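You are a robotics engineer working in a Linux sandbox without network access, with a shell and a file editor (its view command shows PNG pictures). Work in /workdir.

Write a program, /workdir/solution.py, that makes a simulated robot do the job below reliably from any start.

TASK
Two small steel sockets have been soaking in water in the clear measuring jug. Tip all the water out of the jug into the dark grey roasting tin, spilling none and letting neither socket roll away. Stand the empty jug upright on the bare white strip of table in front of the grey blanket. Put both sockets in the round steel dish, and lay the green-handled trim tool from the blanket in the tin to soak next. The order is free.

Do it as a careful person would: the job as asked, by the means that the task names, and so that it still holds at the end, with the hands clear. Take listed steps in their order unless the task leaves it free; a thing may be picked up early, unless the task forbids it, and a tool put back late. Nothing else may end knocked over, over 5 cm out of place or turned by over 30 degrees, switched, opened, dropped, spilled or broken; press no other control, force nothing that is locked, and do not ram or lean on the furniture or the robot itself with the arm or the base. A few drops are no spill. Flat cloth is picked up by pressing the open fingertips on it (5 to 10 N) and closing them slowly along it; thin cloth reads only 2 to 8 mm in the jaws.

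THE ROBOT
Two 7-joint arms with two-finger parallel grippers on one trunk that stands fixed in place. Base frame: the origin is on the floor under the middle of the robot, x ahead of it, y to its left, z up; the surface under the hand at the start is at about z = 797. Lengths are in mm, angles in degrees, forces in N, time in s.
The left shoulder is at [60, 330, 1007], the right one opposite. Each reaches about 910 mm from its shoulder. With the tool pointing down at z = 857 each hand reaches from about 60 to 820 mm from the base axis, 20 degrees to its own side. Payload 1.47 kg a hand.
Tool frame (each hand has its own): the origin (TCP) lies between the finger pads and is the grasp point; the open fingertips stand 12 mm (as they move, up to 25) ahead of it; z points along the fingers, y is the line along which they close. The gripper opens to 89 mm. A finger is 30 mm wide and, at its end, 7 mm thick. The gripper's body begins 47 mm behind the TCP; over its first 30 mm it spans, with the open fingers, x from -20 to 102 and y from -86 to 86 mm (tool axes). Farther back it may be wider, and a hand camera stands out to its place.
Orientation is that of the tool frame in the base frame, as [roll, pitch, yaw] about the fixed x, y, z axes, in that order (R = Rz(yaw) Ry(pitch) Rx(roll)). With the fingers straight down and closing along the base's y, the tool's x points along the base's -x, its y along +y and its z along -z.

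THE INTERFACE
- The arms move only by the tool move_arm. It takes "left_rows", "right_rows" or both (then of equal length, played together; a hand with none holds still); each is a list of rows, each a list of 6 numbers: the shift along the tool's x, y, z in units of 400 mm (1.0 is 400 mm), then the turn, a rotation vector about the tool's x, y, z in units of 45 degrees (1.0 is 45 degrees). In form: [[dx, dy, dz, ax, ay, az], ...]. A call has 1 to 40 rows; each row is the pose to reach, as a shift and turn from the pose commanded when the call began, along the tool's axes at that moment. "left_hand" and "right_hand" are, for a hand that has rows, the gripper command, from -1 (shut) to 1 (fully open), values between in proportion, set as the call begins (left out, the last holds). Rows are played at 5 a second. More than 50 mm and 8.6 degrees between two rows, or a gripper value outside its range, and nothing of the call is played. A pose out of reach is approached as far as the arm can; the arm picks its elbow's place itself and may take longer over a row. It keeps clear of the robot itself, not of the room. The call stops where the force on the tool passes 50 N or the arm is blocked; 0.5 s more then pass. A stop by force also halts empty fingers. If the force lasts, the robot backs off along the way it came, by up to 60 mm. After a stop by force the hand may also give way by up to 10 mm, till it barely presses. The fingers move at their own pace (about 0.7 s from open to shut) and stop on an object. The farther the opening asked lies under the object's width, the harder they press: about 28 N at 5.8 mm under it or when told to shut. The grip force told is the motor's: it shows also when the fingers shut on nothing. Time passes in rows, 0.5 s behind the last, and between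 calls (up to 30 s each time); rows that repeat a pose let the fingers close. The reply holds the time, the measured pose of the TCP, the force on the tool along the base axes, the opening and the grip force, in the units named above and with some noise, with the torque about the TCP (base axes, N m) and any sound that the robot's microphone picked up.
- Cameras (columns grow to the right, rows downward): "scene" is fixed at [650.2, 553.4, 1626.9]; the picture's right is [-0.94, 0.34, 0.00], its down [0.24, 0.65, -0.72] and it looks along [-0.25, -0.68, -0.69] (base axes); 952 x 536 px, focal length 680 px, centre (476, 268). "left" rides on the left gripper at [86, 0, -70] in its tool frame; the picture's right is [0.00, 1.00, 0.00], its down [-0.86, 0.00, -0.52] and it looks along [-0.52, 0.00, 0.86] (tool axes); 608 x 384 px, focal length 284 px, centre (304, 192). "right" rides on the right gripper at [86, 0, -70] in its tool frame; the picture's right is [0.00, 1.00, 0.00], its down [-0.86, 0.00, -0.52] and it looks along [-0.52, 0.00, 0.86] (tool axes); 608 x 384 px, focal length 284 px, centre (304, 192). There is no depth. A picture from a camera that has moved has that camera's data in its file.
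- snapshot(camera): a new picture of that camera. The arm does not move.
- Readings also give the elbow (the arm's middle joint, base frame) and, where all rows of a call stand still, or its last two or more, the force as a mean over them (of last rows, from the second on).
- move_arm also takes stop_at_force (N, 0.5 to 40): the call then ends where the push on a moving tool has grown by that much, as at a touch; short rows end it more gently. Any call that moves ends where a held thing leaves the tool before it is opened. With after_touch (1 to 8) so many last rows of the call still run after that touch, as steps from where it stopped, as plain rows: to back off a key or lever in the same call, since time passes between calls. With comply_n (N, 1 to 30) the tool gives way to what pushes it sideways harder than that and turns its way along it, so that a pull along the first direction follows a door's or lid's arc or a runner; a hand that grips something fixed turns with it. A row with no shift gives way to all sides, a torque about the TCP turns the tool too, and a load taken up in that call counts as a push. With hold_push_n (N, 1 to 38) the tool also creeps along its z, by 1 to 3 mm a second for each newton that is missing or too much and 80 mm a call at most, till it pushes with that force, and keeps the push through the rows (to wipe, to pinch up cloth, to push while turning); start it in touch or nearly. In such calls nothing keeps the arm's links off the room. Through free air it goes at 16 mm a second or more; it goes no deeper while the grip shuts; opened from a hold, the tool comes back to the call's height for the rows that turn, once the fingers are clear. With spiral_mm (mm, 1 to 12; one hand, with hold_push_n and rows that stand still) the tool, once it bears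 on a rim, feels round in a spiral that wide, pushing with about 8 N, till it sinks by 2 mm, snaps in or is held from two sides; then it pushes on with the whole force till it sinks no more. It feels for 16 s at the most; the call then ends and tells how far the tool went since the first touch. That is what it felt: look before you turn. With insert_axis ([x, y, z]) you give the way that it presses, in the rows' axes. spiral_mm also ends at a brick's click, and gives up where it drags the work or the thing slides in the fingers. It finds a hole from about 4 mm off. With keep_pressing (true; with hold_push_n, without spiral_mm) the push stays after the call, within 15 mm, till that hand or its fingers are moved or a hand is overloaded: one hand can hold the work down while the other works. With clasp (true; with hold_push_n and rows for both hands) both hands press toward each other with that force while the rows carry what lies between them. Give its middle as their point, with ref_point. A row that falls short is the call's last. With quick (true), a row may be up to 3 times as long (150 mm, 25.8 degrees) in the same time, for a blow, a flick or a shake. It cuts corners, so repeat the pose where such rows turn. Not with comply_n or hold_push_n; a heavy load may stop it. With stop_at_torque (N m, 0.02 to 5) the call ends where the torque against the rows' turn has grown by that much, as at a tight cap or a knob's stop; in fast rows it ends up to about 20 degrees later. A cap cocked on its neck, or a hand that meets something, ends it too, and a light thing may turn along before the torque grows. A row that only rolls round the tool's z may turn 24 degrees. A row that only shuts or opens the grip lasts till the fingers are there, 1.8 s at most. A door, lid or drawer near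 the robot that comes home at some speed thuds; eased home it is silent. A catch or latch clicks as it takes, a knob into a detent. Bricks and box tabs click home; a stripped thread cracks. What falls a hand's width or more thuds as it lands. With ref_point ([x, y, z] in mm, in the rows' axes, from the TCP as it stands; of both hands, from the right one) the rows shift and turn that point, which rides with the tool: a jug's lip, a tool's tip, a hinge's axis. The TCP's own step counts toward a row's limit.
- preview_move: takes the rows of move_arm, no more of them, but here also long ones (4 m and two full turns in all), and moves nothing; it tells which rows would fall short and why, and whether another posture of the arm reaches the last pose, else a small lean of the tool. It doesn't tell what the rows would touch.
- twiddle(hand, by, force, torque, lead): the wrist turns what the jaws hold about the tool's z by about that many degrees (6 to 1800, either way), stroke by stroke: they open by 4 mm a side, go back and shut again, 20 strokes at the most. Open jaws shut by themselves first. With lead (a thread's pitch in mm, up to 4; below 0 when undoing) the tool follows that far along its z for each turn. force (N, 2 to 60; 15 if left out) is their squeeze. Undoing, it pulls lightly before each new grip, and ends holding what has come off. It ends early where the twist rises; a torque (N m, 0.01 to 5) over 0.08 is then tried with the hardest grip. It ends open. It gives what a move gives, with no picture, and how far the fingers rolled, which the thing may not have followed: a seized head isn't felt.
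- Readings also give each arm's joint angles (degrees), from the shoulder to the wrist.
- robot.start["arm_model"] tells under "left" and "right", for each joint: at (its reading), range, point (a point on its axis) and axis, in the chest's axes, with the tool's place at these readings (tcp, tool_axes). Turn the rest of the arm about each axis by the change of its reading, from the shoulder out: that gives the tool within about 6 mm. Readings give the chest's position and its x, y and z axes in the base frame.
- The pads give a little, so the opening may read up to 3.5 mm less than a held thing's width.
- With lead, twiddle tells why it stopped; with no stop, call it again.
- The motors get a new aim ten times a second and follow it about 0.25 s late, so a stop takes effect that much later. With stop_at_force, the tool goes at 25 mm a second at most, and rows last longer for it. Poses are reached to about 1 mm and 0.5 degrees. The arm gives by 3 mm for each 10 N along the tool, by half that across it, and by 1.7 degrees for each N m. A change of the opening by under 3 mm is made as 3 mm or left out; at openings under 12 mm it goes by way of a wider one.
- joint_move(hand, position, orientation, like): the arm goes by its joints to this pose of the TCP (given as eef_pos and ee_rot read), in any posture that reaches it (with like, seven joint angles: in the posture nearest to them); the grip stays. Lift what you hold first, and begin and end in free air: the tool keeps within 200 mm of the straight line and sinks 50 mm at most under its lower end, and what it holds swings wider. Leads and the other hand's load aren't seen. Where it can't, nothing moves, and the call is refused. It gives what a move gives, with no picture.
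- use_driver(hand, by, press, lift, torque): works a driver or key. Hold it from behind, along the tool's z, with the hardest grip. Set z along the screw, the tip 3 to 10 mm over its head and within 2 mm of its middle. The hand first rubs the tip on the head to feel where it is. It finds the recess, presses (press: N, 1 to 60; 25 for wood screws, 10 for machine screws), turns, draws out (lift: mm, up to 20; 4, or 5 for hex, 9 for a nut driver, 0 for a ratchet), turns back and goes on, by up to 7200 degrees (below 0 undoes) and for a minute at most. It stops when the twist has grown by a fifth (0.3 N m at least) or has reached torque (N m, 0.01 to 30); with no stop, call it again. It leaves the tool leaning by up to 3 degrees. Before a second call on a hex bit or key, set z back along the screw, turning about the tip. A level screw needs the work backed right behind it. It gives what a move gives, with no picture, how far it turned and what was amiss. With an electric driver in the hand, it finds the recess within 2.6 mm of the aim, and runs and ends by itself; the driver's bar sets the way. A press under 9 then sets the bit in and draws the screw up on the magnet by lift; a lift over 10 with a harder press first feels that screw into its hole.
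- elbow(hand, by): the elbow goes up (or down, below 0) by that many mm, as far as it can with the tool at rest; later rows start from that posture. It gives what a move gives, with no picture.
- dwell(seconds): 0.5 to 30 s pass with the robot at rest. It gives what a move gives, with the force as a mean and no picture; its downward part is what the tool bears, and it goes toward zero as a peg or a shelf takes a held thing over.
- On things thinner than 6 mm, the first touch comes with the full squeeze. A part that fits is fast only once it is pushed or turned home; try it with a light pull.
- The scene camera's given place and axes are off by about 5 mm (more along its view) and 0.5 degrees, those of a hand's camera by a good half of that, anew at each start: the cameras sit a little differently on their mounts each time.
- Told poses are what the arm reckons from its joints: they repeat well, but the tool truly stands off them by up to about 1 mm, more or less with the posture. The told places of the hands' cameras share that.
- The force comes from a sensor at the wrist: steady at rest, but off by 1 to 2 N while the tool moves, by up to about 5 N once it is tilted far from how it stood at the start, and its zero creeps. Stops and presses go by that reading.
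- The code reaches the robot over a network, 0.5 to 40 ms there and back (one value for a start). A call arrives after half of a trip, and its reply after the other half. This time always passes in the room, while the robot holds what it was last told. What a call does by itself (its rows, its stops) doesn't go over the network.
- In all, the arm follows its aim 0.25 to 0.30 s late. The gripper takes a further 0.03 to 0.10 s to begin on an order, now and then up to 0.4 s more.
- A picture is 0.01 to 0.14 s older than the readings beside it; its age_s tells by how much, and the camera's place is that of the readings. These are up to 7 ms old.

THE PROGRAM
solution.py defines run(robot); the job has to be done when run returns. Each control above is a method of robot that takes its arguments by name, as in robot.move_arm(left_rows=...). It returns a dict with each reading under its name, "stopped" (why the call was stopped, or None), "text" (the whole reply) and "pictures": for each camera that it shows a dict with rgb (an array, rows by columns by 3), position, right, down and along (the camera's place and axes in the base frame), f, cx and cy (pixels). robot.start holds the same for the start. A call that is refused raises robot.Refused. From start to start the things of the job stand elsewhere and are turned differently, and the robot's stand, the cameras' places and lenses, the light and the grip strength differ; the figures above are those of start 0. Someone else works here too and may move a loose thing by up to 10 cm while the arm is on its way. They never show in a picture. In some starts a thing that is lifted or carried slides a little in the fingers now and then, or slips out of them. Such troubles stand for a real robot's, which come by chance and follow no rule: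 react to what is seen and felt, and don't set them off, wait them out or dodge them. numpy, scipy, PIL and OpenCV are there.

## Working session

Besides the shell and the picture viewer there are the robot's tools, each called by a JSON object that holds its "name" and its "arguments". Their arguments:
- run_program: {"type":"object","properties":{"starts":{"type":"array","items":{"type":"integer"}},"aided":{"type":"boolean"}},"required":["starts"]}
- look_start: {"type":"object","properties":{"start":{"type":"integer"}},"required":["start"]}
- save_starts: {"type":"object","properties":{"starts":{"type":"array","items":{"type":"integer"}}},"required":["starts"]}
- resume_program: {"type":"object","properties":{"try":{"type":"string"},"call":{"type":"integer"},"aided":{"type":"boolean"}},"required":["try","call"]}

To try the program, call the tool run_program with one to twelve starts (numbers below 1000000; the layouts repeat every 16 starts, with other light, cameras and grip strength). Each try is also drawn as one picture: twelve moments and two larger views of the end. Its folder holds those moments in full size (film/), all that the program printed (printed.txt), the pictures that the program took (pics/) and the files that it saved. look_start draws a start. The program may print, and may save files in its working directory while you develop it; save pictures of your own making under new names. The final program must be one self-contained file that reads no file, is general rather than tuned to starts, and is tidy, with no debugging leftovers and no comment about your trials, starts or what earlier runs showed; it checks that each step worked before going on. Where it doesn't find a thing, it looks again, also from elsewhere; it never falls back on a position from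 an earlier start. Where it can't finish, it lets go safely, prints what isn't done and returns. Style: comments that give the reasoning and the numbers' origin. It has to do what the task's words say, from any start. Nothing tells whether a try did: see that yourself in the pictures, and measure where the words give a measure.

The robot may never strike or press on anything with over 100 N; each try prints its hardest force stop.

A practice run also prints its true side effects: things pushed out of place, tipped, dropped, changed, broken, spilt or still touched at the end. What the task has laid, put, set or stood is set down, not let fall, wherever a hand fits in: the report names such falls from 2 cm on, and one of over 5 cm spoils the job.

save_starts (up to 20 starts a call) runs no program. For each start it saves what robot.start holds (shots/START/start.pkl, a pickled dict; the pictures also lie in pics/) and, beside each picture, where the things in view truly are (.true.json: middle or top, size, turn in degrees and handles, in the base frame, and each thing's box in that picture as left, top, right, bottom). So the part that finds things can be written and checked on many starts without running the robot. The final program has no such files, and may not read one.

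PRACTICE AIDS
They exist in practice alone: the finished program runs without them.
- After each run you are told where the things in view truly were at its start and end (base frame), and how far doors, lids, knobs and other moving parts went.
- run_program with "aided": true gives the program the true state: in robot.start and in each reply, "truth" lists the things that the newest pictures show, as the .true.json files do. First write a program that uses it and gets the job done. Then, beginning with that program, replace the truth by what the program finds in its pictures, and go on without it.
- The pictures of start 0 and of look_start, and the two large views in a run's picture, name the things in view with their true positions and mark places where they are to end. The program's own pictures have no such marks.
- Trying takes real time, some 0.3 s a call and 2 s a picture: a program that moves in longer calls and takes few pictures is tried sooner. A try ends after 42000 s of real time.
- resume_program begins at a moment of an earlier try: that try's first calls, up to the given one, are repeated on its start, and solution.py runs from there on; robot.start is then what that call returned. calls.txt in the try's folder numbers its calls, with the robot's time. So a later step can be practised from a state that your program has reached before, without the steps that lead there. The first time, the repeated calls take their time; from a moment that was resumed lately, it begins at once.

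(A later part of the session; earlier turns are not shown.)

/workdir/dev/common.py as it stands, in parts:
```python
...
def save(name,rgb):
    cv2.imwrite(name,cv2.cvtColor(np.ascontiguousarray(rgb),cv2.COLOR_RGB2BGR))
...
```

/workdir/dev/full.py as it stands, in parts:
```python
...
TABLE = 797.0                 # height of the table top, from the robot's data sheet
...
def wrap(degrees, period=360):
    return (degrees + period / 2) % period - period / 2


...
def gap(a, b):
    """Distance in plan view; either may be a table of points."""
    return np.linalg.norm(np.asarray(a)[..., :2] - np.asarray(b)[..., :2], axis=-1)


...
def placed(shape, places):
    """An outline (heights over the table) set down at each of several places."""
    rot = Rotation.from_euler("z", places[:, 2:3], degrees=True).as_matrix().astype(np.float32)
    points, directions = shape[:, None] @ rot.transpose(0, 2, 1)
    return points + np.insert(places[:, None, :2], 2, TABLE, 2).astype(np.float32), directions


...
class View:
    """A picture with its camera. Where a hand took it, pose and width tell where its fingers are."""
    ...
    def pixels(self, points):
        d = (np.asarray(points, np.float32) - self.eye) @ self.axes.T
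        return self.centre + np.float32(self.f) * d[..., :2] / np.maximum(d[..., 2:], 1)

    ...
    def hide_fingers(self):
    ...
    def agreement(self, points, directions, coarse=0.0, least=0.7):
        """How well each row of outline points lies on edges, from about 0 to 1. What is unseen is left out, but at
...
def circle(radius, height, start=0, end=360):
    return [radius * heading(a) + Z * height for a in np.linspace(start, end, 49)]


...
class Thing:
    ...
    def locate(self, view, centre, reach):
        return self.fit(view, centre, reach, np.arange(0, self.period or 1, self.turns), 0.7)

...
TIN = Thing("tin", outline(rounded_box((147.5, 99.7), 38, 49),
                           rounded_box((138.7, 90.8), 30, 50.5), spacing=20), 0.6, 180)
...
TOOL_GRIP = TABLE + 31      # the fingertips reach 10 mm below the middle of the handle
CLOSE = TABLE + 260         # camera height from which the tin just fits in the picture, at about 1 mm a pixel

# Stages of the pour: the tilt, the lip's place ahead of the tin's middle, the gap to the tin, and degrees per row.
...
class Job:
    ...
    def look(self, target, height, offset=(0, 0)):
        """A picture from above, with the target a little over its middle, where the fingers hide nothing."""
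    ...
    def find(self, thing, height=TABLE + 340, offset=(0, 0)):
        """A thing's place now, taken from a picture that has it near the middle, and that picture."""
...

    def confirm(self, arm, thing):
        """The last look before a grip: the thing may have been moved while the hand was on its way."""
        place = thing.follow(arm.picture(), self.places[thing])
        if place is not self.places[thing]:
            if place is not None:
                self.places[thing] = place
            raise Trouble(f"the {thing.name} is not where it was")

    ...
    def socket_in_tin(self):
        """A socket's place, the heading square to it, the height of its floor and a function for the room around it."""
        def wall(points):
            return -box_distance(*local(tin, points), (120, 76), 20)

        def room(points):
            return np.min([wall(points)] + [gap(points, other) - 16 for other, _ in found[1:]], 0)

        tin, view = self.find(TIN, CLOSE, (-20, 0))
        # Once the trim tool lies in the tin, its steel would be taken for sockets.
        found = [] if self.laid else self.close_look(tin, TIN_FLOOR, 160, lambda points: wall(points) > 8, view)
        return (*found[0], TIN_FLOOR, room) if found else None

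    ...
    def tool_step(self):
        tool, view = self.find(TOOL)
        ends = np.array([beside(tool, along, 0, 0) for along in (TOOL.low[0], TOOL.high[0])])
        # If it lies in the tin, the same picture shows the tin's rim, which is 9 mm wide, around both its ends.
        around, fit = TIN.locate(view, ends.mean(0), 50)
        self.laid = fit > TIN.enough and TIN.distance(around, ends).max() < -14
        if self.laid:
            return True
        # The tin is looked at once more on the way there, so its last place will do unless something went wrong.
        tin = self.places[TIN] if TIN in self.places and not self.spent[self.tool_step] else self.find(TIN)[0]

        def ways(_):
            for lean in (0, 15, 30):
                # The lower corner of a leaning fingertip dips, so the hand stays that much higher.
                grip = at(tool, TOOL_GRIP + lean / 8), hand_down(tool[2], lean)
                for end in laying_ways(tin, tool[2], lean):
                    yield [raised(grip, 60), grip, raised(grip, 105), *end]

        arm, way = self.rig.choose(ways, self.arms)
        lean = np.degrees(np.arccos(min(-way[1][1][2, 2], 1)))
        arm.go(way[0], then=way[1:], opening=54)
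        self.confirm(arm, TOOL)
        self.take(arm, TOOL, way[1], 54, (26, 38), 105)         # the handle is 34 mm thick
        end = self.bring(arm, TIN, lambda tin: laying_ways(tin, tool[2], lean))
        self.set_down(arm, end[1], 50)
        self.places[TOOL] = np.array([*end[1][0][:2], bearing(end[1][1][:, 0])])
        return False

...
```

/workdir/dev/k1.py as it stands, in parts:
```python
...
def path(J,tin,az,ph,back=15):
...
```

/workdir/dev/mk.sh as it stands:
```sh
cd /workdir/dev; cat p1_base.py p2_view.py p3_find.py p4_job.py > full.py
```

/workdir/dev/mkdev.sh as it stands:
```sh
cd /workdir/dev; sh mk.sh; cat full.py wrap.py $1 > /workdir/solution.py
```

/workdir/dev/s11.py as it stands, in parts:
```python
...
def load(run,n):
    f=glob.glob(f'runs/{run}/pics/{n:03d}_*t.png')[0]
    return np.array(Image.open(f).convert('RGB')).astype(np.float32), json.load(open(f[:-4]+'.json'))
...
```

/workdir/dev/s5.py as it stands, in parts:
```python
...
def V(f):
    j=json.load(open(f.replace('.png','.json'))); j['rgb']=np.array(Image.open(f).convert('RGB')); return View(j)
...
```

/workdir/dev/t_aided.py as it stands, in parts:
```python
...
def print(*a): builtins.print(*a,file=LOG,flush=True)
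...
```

```bash
cd /workdir; cp dev/final_b.py solution.py; for r in runs/028_*; do echo $r $(wc -l < $r/calls.txt) $(grep -c joint_move $r/calls.txt); grep -a -E "fit (tin|dish) 130" $r/log.txt | sed 's/.*fit//' | tr '\n' ';'; echo; done
```

```text
runs/028_start2001 93 3
 tin 130 [ 350.3 -293.8   98.4] 0.76; dish 130 [587.8 -22.5   0. ] 0.77; tin 130 [ 350.3 -295.3   99.1] 0.62; dish 130 [588.4 -23.1   0. ] 0.78; tin 130 [ 350.3 -294.1   98.8] 0.71; dish 130 [588.1 -23.4   0. ] 0.77; dish 130 [589.1 -22.2   0. ] 0.79;
runs/028_start2003 91 2
 tin 130 [392.8 -92.5  97.5] 0.89; dish 130 [689.4  29.7   0. ] 0.81; tin 130 [392.8 -92.2  97.5] 0.89; dish 130 [689.4  30.    0. ] 0.81; tin 130 [392.8 -92.2  97.5] 0.89; dish 130 [689.4  30.    0. ] 0.80; dish 130 [689.1  30.3   0. ] 0.79;
runs/028_start2006 95 4
 tin 130 [ 312.5 -364.4   91.6] 0.89; dish 130 [638.4 -20.    0. ] 0.81; tin 130 [ 312.5 -365.6   91.9] 0.88; dish 130 [638.4 -20.3   0. ] 0.80; tin 130 [ 312.5 -365.6   91.6] 0.89; dish 130 [638.1 -20.    0. ] 0.81; dish 130 [638.4 -20.    0. ] 0.80;
runs/028_start2012 91 2
 tin 130 [ 468.4 -202.5   95.9] 0.86; dish 130 [689.7  29.7   0. ] 0.81; tin 130 [ 468.8 -202.2   95.9] 0.85; dish 130 [689.4  29.7   0. ] 0.82; tin 130 [ 469.1 -202.5   95.6] 0.84; dish 130 [689.4  29.7   0. ] 0.81; dish 130 [689.1  29.7   0. ] 0.82;
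runs/028_start2013 98 6
 tin 130 [ 331.9 -174.4   88.8] 0.90; dish 130 [606.2   6.9   0. ] 0.84; tin 130 [ 331.9 -174.4   88.8] 0.89; dish 130 [606.6   6.9   0. ] 0.84; tin 130 [ 332.2 -174.4   88.8] 0.90; dish 130 [606.2   6.9   0. ] 0.82; dish 130 [606.6   6.6   0. ] 0.83;
runs/028_start2015 99 5
 tin 130 [ 370.3 -190.   108.1] 0.82; dish 130 [639.1  29.7   0. ] 0.75; tin 130 [ 370.3 -189.7  108.4] 0.87; dish 130 [638.8  30.    0. ] 0.74; tin 130 [ 370.3 -190.   108.4] 0.85; dish 130 [639.1  29.7   0. ] 0.74; dish 130 [638.8  30.    0. ] 0.75;
```

```bash
cd /workdir; grep -a -E "pic|fit tin" runs/028_start2001/log.txt | cut -c1-120 | head -60; python3 - <<'E'
import sys,pickle,glob; sys.path.insert(0,'dev')
exec(open('dev/s5.py').read().split('def V(f)')[0])
out=[]
for f in sorted(glob.glob('runs/028_start2001/w*find-socket_in_tin.pkl'))+sorted(glob.glob('runs/028_start2001/w03*')):
    d=pickle.load(open(f,'rb')); v=View(d,d['pose'],d['width']); v.hide_fingers()
    p,fit=TIN.locate(v,(352,-292),130); im=np.uint8(v.rgb).copy()
    pts,dirs=placed(TIN.shape,p[None]); a=v.agreement(pts[0][:,None],dirs[0][:,None])
    for q,s in zip(v.pixels(pts[0]),a): cv2.circle(im,tuple(int(round(x)) for x in q),1,(0,255,0) if s>.6 else (255,0,0),-1)
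    out.append(np.hstack([np.uint8(v.rgb),im])); print(f,p,fit)
Image.fromarray(np.vstack(out)).save('dev/a.png')
E
```

```text
[8s cpu0] pic 0 survey right tcp [ 354.1 -199.7 1125.8]
[10s cpu1] pic 1 survey right tcp [ 603.8 -100.9 1125.7]
[13s cpu1] pic 2 survey right tcp [ 403.8  200.7 1124.7]
[13s cpu5]    fit tin 300 [ 348.8 -293.4   98.4] 0.83
[13s cpu9]    fit tin 300 [797.2 178.4  89.1] 0.32
[13s cpu12]    fit tin 300 [569.1 -84.1  89.7] 0.32
[35s cpu20] pic 3 find-jug_step right tcp [ 301.2 -293.8 1036.5]
[35s cpu20]    fit tin 130 [ 350.3 -293.8   98.4] 0.76
[39s cpu20] pic 4 free_spots-jug_step right tcp [ 343.8 -673.9 1127.1]
[44s cpu21] pic 5 find-jug_step right tcp [ 350.6  168.9 1035.3]
[50s cpu22] pic 6 confirm-jug_step right tcp [398.5  90.9 974.9]
[65s cpu23] pic 7 bring-_pour right tcp [ 380.2 -401.3 1023.4]
[65s cpu23]    fit tin 5 [ 351.6 -293.8   99.4] 0.57
[65s cpu23]    fit tin 120 [ 351.6 -293.8   99.4] 0.57
[87s cpu23] pic 8 find-jug_step right tcp [ 277.9 -664.2 1037. ]
[92s cpu24] pic 9 find-sockets_in_dish right tcp [479.7 -56.9 979.7]
[95s cpu24] pic 10 find-socket_in_tin right tcp [ 294.7 -269.4  954.5]
[95s cpu25]    fit tin 130 [ 350.3 -295.3   99.1] 0.62
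[98s cpu25] pic 11 close_look-socket_in_tin right tcp [ 305.  -248.3  963.3]
[100s cpu25] pic 12 close_look-socket_in_tin right tcp [ 320.3 -338.8  967.3]
[103s cpu25] pic 13 socket_step right tcp [ 374.9 -236.2  886.1]
[103s cpu25]    fit tin 5 [ 351.2 -293.1   98.8] 0.72
[103s cpu25]    fit tin 120 [ 351.2 -293.1   98.8] 0.72
[115s cpu25] pic 14 bring-socket_step right tcp [601.5 -14.1 912.9]
[127s cpu25] pic 15 find-sockets_in_dish right tcp [480.1 -53.3 979.5]
[130s cpu25] pic 16 find-socket_in_tin right tcp [ 293.3 -270.3  955.9]
[130s cpu26]    fit tin 130 [ 350.3 -294.1   98.8] 0.71
[133s cpu26] pic 17 close_look-socket_in_tin right tcp [ 305.4 -247.6  963.5]
[135s cpu26] pic 18 close_look-socket_in_tin right tcp [ 319.6 -337.1  967.6]
[139s cpu26] pic 19 socket_step right tcp [ 363.6 -263.8  887.2]
[139s cpu26]    fit tin 5 [ 350.  -295.    99.1] 0.54
[139s cpu27]    fit tin 120 [ 350.  -295.    99.1] 0.54
[152s cpu27] pic 20 bring-socket_step right tcp [563.3 -36.1 913.9]
[164s cpu27] pic 21 find-sockets_in_dish right tcp [480.5 -54.8 979.1]
[166s cpu27] pic 22 find-tool_step right tcp [ 531.5 -239.6 1037.7]
[166s cpu27]    fit tin 50 [ 637.6 -258.     8.8] 0.31
[173s cpu27] pic 23 confirm-tool_step right tcp [ 577.7 -240.3  887.6]
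[184s cpu27] pic 24 bring-tool_step right tcp [ 333.9 -356.6  931.8]
[184s cpu27]    fit tin 5 [ 352.8 -292.8   98.4] 0.65
[184s cpu28]    fit tin 120 [ 352.8 -292.8   98.4] 0.65
[197s cpu28] pic 25 find-tool_step right tcp [ 285.4 -356.1 1036.8]
[197s cpu28]    fit tin 50 [ 351.2 -294.1   98.8] 0.82
[199s cpu28] pic 26 find-jug_step right tcp [ 278.3 -663.  1036.8]
[204s cpu28] pic 27 find-sockets_in_dish right tcp [479.9 -54.5 977.8]
runs/028_start2001/w10_find-socket_in_tin.pkl [ 350.125  -295.4375   99.0625] 0.6165884733200073
runs/028_start2001/w16_find-socket_in_tin.pkl [ 350.4375 -294.1875   98.75  ] 0.7160094976425171
runs/028_start2001/w03_find-jug_step.pkl [ 350.4375 -293.875    98.4375] 0.7646272778511047
```

View /workdir/dev/a.png

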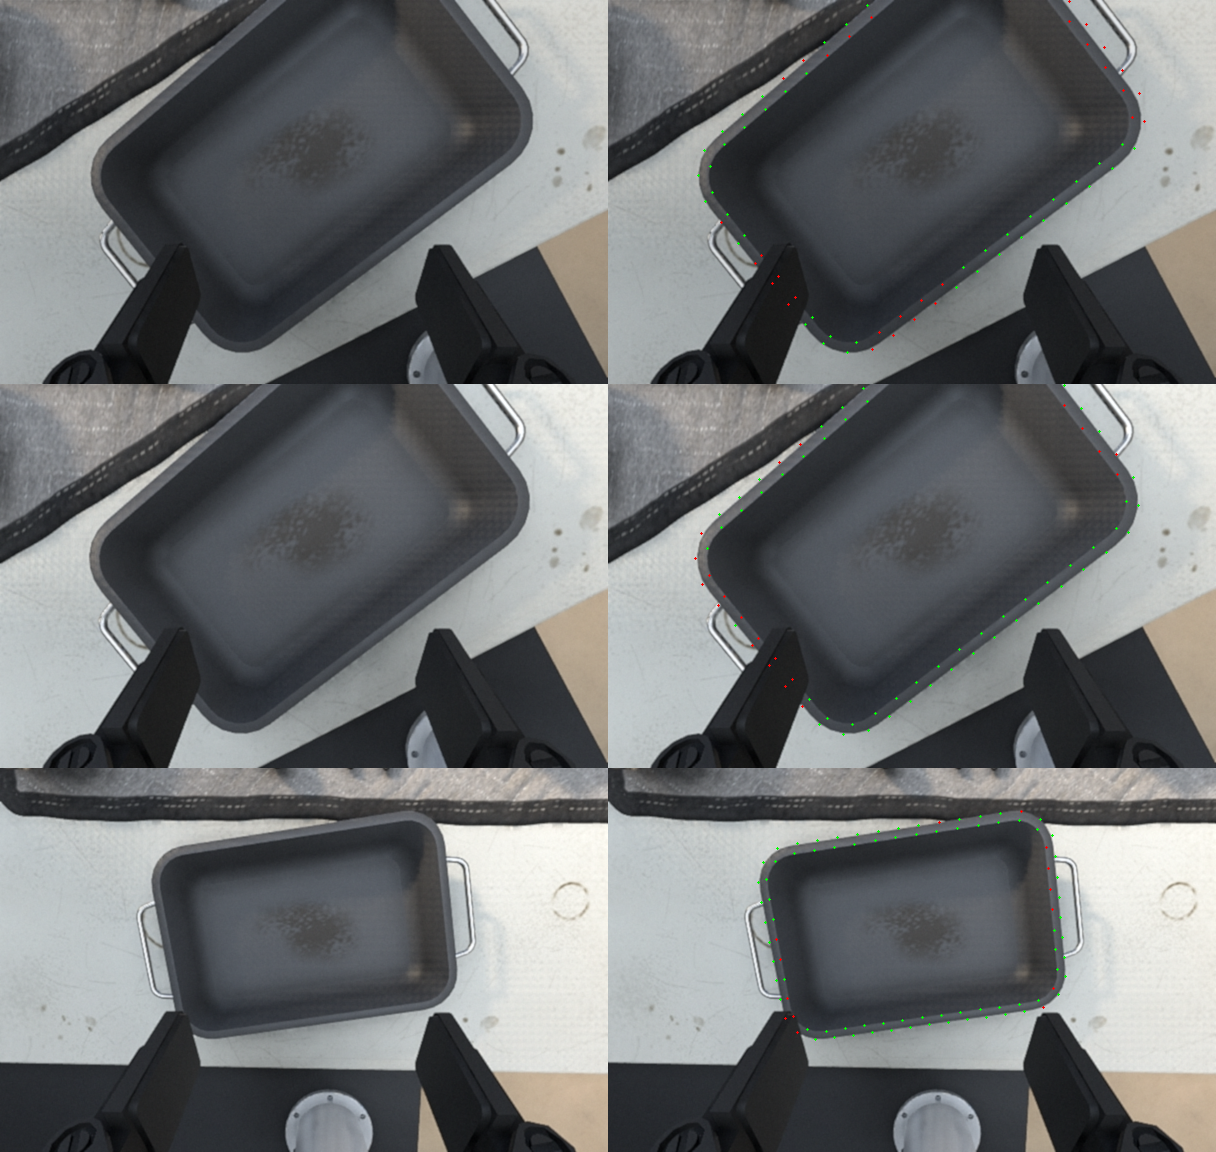

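```bash
cd /workdir; python3 - <<'E'
def sub(p,*pairs):
    s=open(p).read()
    for a,b in pairs:
        assert s.count(a)==1,(s.count(a),a)
        s=s.replace(a,b)
    open(p,'w').write(s)
sub('dev/p4_job.py',
('''        tin, view = self.find(TIN, CLOSE, (-20, 0))
''','''        # The first close view mostly shows the tin where it was; where it leaves a doubt, the tin is looked for anew.
        tin = self.recall(TIN)
        view = self.look(tin, CLOSE, (-20, 0))
        seen, fit = TIN.locate(view, tin, 20)
        if fit < TIN.enough or gap(seen, tin) > 4 or abs(wrap(seen[2] - tin[2], 180)) > 2:
            tin, view = self.find(TIN)[0], None
'''),
('''    def confirm(self, arm, thing):
''','''    def recall(self, thing):
        return self.places[thing] if thing in self.places else self.find(thing)[0]

    def confirm(self, arm, thing):
'''),
('''        tin = self.places[TIN] if TIN in self.places and not self.spent[self.tool_step] else self.find(TIN)[0]
''','''        tin = self.find(TIN)[0] if self.spent[self.tool_step] else self.recall(TIN)
'''),
('''CLOSE = TABLE + 260         # camera height from which the tin just fits in the picture, at about 1 mm a pixel
''','''CLOSE = TABLE + 260         # camera height from which the tin's floor just fits in the picture, at 1 mm a pixel
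'''))
E
sh dev/mk.sh; awk 'length>120' dev/full.py; python3 -m py_compile dev/full.py; diff dev/final_b.py dev/full.py; sh dev/mkdev.sh x_dry.py
```

```text
5c5,6
< of its work and looks again, so a thing that has been moved or has slipped is found anew.
---
> of its work and looks again, so a thing that has been moved or has slipped is found anew. Water that sloshes in the
> shallow tin throws out a drop now and then, so no time is spent on needless stops or on looking at a thing twice.
84c85
<         n = int(np.ceil(max(np.linalg.norm(p1 - p0) / step, np.degrees(np.linalg.norm(spin)) / degrees, 1e-3)))
---
>         n = int(np.ceil(max(np.linalg.norm(p1 - p0) / step, np.degrees(np.linalg.norm(spin)) / degrees) - 1e-6))
281,286c282,290
<         p, r = self.pose
<         way = [pose]
<         if gap(p, pose[0]) > 30 or angle_between(r, pose[1]) > 15:
<             self.rise()
<             way = [raised(pose, max(TRAVEL - pose[0][2], 0)), pose]
<         room = self.room_from_here([*way, *then])
---
>         far = gap(self.pose[0], pose[0]) > 30 or angle_between(self.pose[1], pose[1]) > 15
>         if far and self.pose[0][2] < LOW:
>             self.rise()         # down there the fingers may have no room to open
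>         q, up = self.reading("joint angles"), [self.pose]
>         if far and self.pose[0][2] < TRAVEL - 2:
>             up = self.way_up(q, self.pose, TRAVEL)
>             q = self.kin.solve(q[None], up[-1], 20)[0][0]
>         way = [raised(pose, max(TRAVEL - pose[0][2], 0)), pose] if far else [pose]
>         room = self.kin.follow(q[None], route([up[-1], *way, *then], 40, 10))[0]
294c298,299
<         self.move(*way, opening=opening)
---
>                 up = []
>         self.move(*up, *way, step=45, degrees=8, opening=opening)       # a row may be 50 mm and 8.6 degrees long
668a674
> CLOSE = TABLE + 260         # camera height from which the tin's floor just fits in the picture, at 1 mm a pixel
768a775
>         self.checked = set()            # the steps that were seen done since anything was last picked up
820a828,830
>     def recall(self, thing):
>         return self.places[thing] if thing in self.places else self.find(thing)[0]
> 
844c854
<         self.held, self.handled = (arm, thing, arm.pose, opening), True
---
>         self.held, self.handled, self.checked = (arm, thing, arm.pose, opening), True, set()
1004,1005c1014,1015
<     def close_look(self, place, floor, reach, allowed):
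<         """The sockets around a place and the heading square to each, from three sides."""
---
>     def close_look(self, place, floor, reach, allowed, first=None):
>         """The sockets around a place and the heading square to each, from three sides. The first view may be given."""
1007,1008c1017,1018
<         offsets = [beside(lengthwise, *offset, 0) for offset in ((70, -20), (-70, -20), (0, 20))]
<         views = [self.look(place, TABLE + 260, offset) for offset in offsets]
---
>         views = [first or self.look(place, CLOSE, (-20, 0))]
>         views += [self.look(place, CLOSE, beside(lengthwise, along, -20, 0)) for along in (70, -70)]
1031c1041,1046
<         tin, _ = self.find(TIN)
---
>         # The first close view mostly shows the tin where it was; where it leaves a doubt, the tin is looked for anew.
>         tin = self.recall(TIN)
>         view = self.look(tin, CLOSE, (-20, 0))
>         seen, fit = TIN.locate(view, tin, 20)
>         if fit < TIN.enough or gap(seen, tin) > 4 or abs(wrap(seen[2] - tin[2], 180)) > 2:
>             tin, view = self.find(TIN)[0], None
1033c1048
<         found = [] if self.laid else self.close_look(tin, TIN_FLOOR, 160, lambda points: wall(points) > 8)
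---
>         found = [] if self.laid else self.close_look(tin, TIN_FLOOR, 160, lambda points: wall(points) > 8, view)
1098,1099c1113
<         tin, _ = self.find(TIN)
<         tool, _ = self.find(TOOL)
---
>         tool, view = self.find(TOOL)
1101c1115,1117
<         self.laid = TIN.distance(tin, ends).max() < -14         # both ends are inside the rim, which is 9 mm wide
---
>         # If it lies in the tin, the same picture shows the tin's rim, which is 9 mm wide, around both its ends.
>         around, fit = TIN.locate(view, ends.mean(0), 50)
>         self.laid = fit > TIN.enough and TIN.distance(around, ends).max() < -14
1103a1120,1121
>         # The tin is looked at once more on the way there, so its last place will do unless something went wrong.
>         tin = self.find(TIN)[0] if self.spent[self.tool_step] else self.recall(TIN)
1126c1144
<         while self.spent[step] < self.TRIES:
---
>         while step not in self.checked and self.spent[step] < self.TRIES:
1129,1130c1147,1149
<                     return None
<                 self.spent[step] += 1
---
>                     self.checked.add(step)
>                 else:
>                     self.spent[step] += 1
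1141c1160
<         return self.troubles.get(step, "it did not hold")
---
>         return None if step in self.checked else self.troubles.get(step, "it did not hold")
```

{"name": "run_program", "arguments": {"starts": [2001,2007,2011], "aided": true}}

```text
start 2001: the program crashed; ended at 202 s after 97 calls; force stops 0; side effects: none; picture: runs/029_start2001/film.png
truly, at the start (base frame, mm): measuring jug middle [400.0, 155.0, 869.0], turned -90.0 degrees; roasting tin middle [352.0, -292.0, 822.0], turned -81.0 degrees; bare table strip top [325.0, -250.0, 797.0], turned -90.0 degrees; 17 mm socket middle [420.0, 150.0, 815.0], turned -90.0 degrees; steel parts dish middle [590.0, -20.0, 821.0], turned -90.0 degrees; trim clip tool middle [636.0, -202.0, 813.0], turned -90.0 degrees
truly, at the end (base frame, mm): measuring jug middle [327.0, -678.0, 869.0], turned -91.0 degrees; roasting tin middle [352.0, -292.0, 822.0], turned -81.0 degrees; bare table strip top [325.0, -250.0, 797.0], turned -90.0 degrees; 17 mm socket middle [345.0, -655.0, 815.0], turned -99.0 degrees; steel parts dish middle [590.0, -20.0, 821.0], turned -90.0 degrees; trim clip tool middle [351.0, -290.0, 814.0], turned -45.0 degrees; flashlight button middle [641.0, -157.0, 834.0], slid to -0.0 (shut 0.0, open 2.0); flashlight middle [656.0, -148.0, 817.0], turned -58.0 degrees; lockout tail cap middle [723.0, -105.0, 813.0], turned to 0.0 degrees (shut 0.0, open 90.0); 13 mm hex socket middle [707.0, -217.0, 813.0], turned 110.0 degrees; star-drive screw middle [703.0, -262.0, 806.0], turned -152.0 degrees; star-drive screw middle [692.0, -279.0, 806.0], turned -163.0 degrees; rusty hex screw middle [699.0, -289.0, 806.0], turned -172.0 degrees; wire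 brush middle [725.0, 210.0, 817.0], turned -86.0 degrees; rusty hex screw middle [706.0, -298.0, 806.0], turned -171.0 degrees; E6 star socket middle [801.0, -172.0, 809.0], turned 99.0 degrees
truly, parts that move: lockout tail cap turns from 0 (shut) to 90 (open) degrees: 0 at the start, 0 to 0 on the way, 0 at the end; flashlight button slides from 0 (shut) to 2 (open) mm: -0 at the start, -0 to -0 on the way, -0 at the end; pliers handle turns from 0 (shut) to 22 (open) degrees: -0 at the start, -0 to -0 on the way, -0 at the end; near second captive bolt slides from 0 (shut) to 10 (open) mm: -0 at the start, -0 to -0 on the way, -0 at the end; near third captive bolt slides from 0 (shut) to 10 (open) mm: -0 at the start, -0 to -0 on the way, -0 at the end; near left captive bolt slides from 0 (shut) to 10 (open) mm: -0 at the start, -0 to -0 on the way, -0 at the end; swivel drive turns from -10 (shut) to 115 (open) degrees: 0 at the start, 0 to 0 on the way, 0 at the end; far left captive bolt slides from 0 (shut) to 10 (open) mm: -0 at the start, -0 to -0 on the way, -0 at the end
Done: tip the jug out into the tin and stand it on the strip
Done: put both sockets in the dish
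Done: lay the trim tool in the tin
Traceback (most recent call last):
  File "solution.py", line 1264, in run
    raise SystemError(f"dry rehearsal over; {_S['rig'].last['clock'] - _D['t']:.0f} s after the pour")
SystemError: dry rehearsal over; 132 s after the pour

start 2007: the program crashed; ended at 218 s after 111 calls; force stops 0; side effects: none; picture: runs/029_start2007/film.png
truly, at the start (base frame, mm): measuring jug middle [500.0, 205.0, 869.0], turned -90.0 degrees; roasting tin middle [404.0, -127.0, 822.0], turned -64.0 degrees; bare table strip top [425.0, -200.0, 797.0], turned -90.0 degrees; 17 mm socket middle [520.0, 200.0, 815.0], turned -90.0 degrees; steel parts dish middle [690.0, 30.0, 821.0], turned -90.0 degrees; trim clip tool middle [736.0, -152.0, 813.0], turned -90.0 degrees
truly, at the end (base frame, mm): measuring jug middle [427.0, -512.0, 869.0], turned -91.0 degrees; roasting tin middle [404.0, -127.0, 822.0], turned -64.0 degrees; bare table strip top [425.0, -200.0, 797.0], turned -90.0 degrees; 17 mm socket middle [448.0, -488.0, 815.0], turned -93.0 degrees; steel parts dish middle [658.0, -16.0, 821.0], turned -90.0 degrees; trim clip tool middle [406.0, -128.0, 814.0], turned -160.0 degrees; flashlight button middle [741.0, -107.0, 834.0], slid to -0.0 (shut 0.0, open 2.0); flashlight middle [756.0, -98.0, 817.0], turned -58.0 degrees; lockout tail cap middle [824.0, -55.0, 813.0], turned to 0.0 degrees (shut 0.0, open 90.0); 13 mm hex socket middle [807.0, -167.0, 813.0], turned 110.0 degrees; star-drive screw middle [803.0, -212.0, 806.0], turned -152.0 degrees; star-drive screw middle [792.0, -229.0, 806.0], turned -163.0 degrees; rusty hex screw middle [799.0, -239.0, 806.0], turned -172.0 degrees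; rusty hex screw middle [806.0, -248.0, 806.0], turned -171.0 degrees; hose pliers middle [772.0, -298.0, 805.0], turned -90.0 degrees; rusty hex screw middle [804.0, -260.0, 806.0], turned -176.0 degrees
truly, parts that move: lockout tail cap turns from 0 (shut) to 90 (open) degrees: 0 at the start, 0 to 0 on the way, 0 at the end; pliers handle turns from 0 (shut) to 22 (open) degrees: -0 at the start, -0 to -0 on the way, -0 at the end; near left captive bolt slides from 0 (shut) to 10 (open) mm: -0 at the start, -0 to -0 on the way, -0 at the end; swivel drive turns from -10 (shut) to 115 (open) degrees: 0 at the start, 0 to 0 on the way, 0 at the end; flashlight button slides from 0 (shut) to 2 (open) mm: -0 at the start, -0 to -0 on the way, -0 at the end
At 162 s: stopped in row 5 (right hand): the held thing left the tool; the commanded pose is now the measured one
At 179 s: stopped in row 7 (right hand): the held thing left the tool; the commanded pose is now the measured one
Done: tip the jug out into the tin and stand it on the strip
Done: put both sockets in the dish
Done: lay the trim tool in the tin
Traceback (most recent call last):
  File "solution.py", line 1264, in run
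    raise SystemError(f"dry rehearsal over; {_S['rig'].last['clock'] - _D['t']:.0f} s after the pour")
SystemError: dry rehearsal over; 154 s after the pour

start 2011: the program crashed; ended at 225 s after 110 calls; force stops 0; side effects: none; picture: runs/029_start2011/film.png
truly, at the start (base frame, mm): measuring jug middle [450.0, 205.0, 869.0], turned -90.0 degrees; roasting tin middle [333.0, -190.0, 822.0], turned 77.0 degrees; bare table strip top [375.0, -200.0, 797.0], turned -90.0 degrees; 17 mm socket middle [470.0, 200.0, 815.0], turned -90.0 degrees; steel parts dish middle [658.0, 60.0, 821.0], turned 1.0 degrees; trim clip tool middle [686.0, -152.0, 813.0], turned -90.0 degrees
truly, at the end (base frame, mm): measuring jug middle [379.0, -575.0, 869.0], turned -84.0 degrees; roasting tin middle [333.0, -190.0, 822.0], turned 77.0 degrees; bare table strip top [375.0, -200.0, 797.0], turned -90.0 degrees; 17 mm socket middle [399.0, -547.0, 815.0], turned -88.0 degrees; steel parts dish middle [658.0, 60.0, 821.0], turned 1.0 degrees; trim clip tool middle [332.0, -189.0, 814.0], turned -69.0 degrees; flashlight button middle [691.0, -107.0, 834.0], slid to -0.0 (shut 0.0, open 2.0); flashlight middle [706.0, -98.0, 817.0], turned -58.0 degrees; lockout tail cap middle [773.0, -55.0, 813.0], turned to 0.0 degrees (shut 0.0, open 90.0); 13 mm hex socket middle [757.0, -167.0, 813.0], turned 110.0 degrees; wire brush middle [775.0, 260.0, 817.0], turned -86.0 degrees; star-drive screw middle [753.0, -212.0, 806.0], turned -152.0 degrees; star-drive screw middle [742.0, -229.0, 806.0], turned -163.0 degrees; E6 star socket middle [851.0, -122.0, 809.0], turned 99.0 degrees; rusty hex screw middle [749.0, -239.0, 806.0], turned -172.0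 degrees; rusty hex screw middle [756.0, -248.0, 806.0], turned -171.0 degrees
truly, parts that move: lockout tail cap turns from 0 (shut) to 90 (open) degrees: 0 at the start, 0 to 0 on the way, 0 at the end; near left captive bolt slides from 0 (shut) to 10 (open) mm: -0 at the start, -0 to -0 on the way, -0 at the end; pliers handle turns from 0 (shut) to 22 (open) degrees: -0 at the start, -0 to -0 on the way, -0 at the end; flashlight button slides from 0 (shut) to 2 (open) mm: -0 at the start, -0 to -0 on the way, -0 at the end; swivel drive turns from -10 (shut) to 115 (open) degrees: 0 at the start, 0 to 0 on the way, 0 at the end
At 177 s: stopped in row 5 (right hand): the held thing left the tool; the commanded pose is now the measured one
Done: tip the jug out into the tin and stand it on the strip
Done: put both sockets in the dish
Done: lay the trim tool in the tin
Traceback (most recent call last):
  File "solution.py", line 1264, in run
    raise SystemError(f"dry rehearsal over; {_S['rig'].last['clock'] - _D['t']:.0f} s after the pour")
SystemError: dry rehearsal over; 159 s after the pour
```

```bash
cd /workdir; cp dev/full.py solution.py; for r in runs/029_*; do echo $r $(wc -l < $r/calls.txt) $(grep -c joint_move $r/calls.txt); grep -a -E "fit tin (130|20|50) " $r/log.txt | sed 's/.*fit//' | tr '\n' ';'; echo; done
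```

```text
runs/029_start2001 97 5
 tin 130 [ 350.3 -294.1   98.8] 0.75; tin 20 [ 350.  -293.8   98.8] 0.73; tin 20 [ 350.3 -295.3   98.8] 0.65; tin 50 [ 635.4 -253.1   13.1] 0.32; tin 50 [ 350.4 -293.7   98.8] 0.76;
runs/029_start2007 111 2
 tin 130 [ 402.8 -127.8  116.6] 0.91; tin 20 [ 402.8 -127.5  116.6] 0.92; tin 20 [ 403.1 -127.8  116.6] 0.91; tin 50 [ 754.3 -208.2    5. ] 0.31; tin 50 [ 738.4 -201.    11.9] 0.31; tin 130 [ 403.1 -127.8  116.6] 0.91; tin 50 [ 744.3 -203.9   10. ] 0.31; tin 130 [ 402.8 -127.8  116.6] 0.91; tin 50 [ 403.5 -128.   116.6] 0.89;
runs/029_start2011 110 6
 tin 130 [ 330.9 -190.    76.9] 0.89; tin 20 [ 330.9 -189.7   77.2] 0.87; tin 20 [ 330.9 -189.7   77.2] 0.87; tin 50 [ 706.6 -195.4   11.2] 0.30; tin 50 [ 705.1 -196.    10.6] 0.31; tin 130 [ 330.  -190.    76.9] 0.88; tin 50 [ 330.5 -190.    77.2] 0.87;
```

```bash
cd /workdir; ls; ls dev; cmp solution.py dev/full.py && echo same; wc -l solution.py; python3 -m py_compile solution.py && echo ok; awk 'length>120' solution.py | wc -l
```

```text
__pycache__
dev
pics
runs
shots
solution.py
start0
__pycache__
a.png
b.png
c.png
c1.py
c10.py
c2.py
c3.py
c4.py
c5.py
c6.py
c7.py
c8.py
c9.py
common.py
d1.py
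d2.py
d3.py
d4.py
d5.py
d6.py
d7.py
data.py
e1.py
e2.py
e3.py
e4.py
e5.py
final_a.py
final_b.py
full.py
g0.png
g1.png
g2.png
g3.png
h0.png
k1.py
k2.py
k3.py
k4.py
k5.py
k6.py
k7.py
kin.py
lib.py
lib0.py
mk.sh
mkdev.sh
o1.txt
o2.txt
old_solution.py
p1_base.py
p1_base_025.py
p2_view.py
p3_find.py
p4_job.py
p4_job_014.py
p4_job_020.py
p4_job_025.py
p4_job_repick.py
r_head.py
s1.py
s10.py
s11.py
s12.py
s13.py
s14.py
s15.py
s2.py
s3.py
s4.py
s5.py
s6.py
s7.py
s8.py
s9.py
show.py
spots.py
spots2.py
sw.py
t_aided.py
wrap.py
x_dry.py
x_gap.py
x_pour.py
x_pour2.py
x_relay.py
x_short.py
x_sockdrop.py
x_stray.py
x_tooldrop.py
z0.png
same
1179 solution.py
ok
0
```

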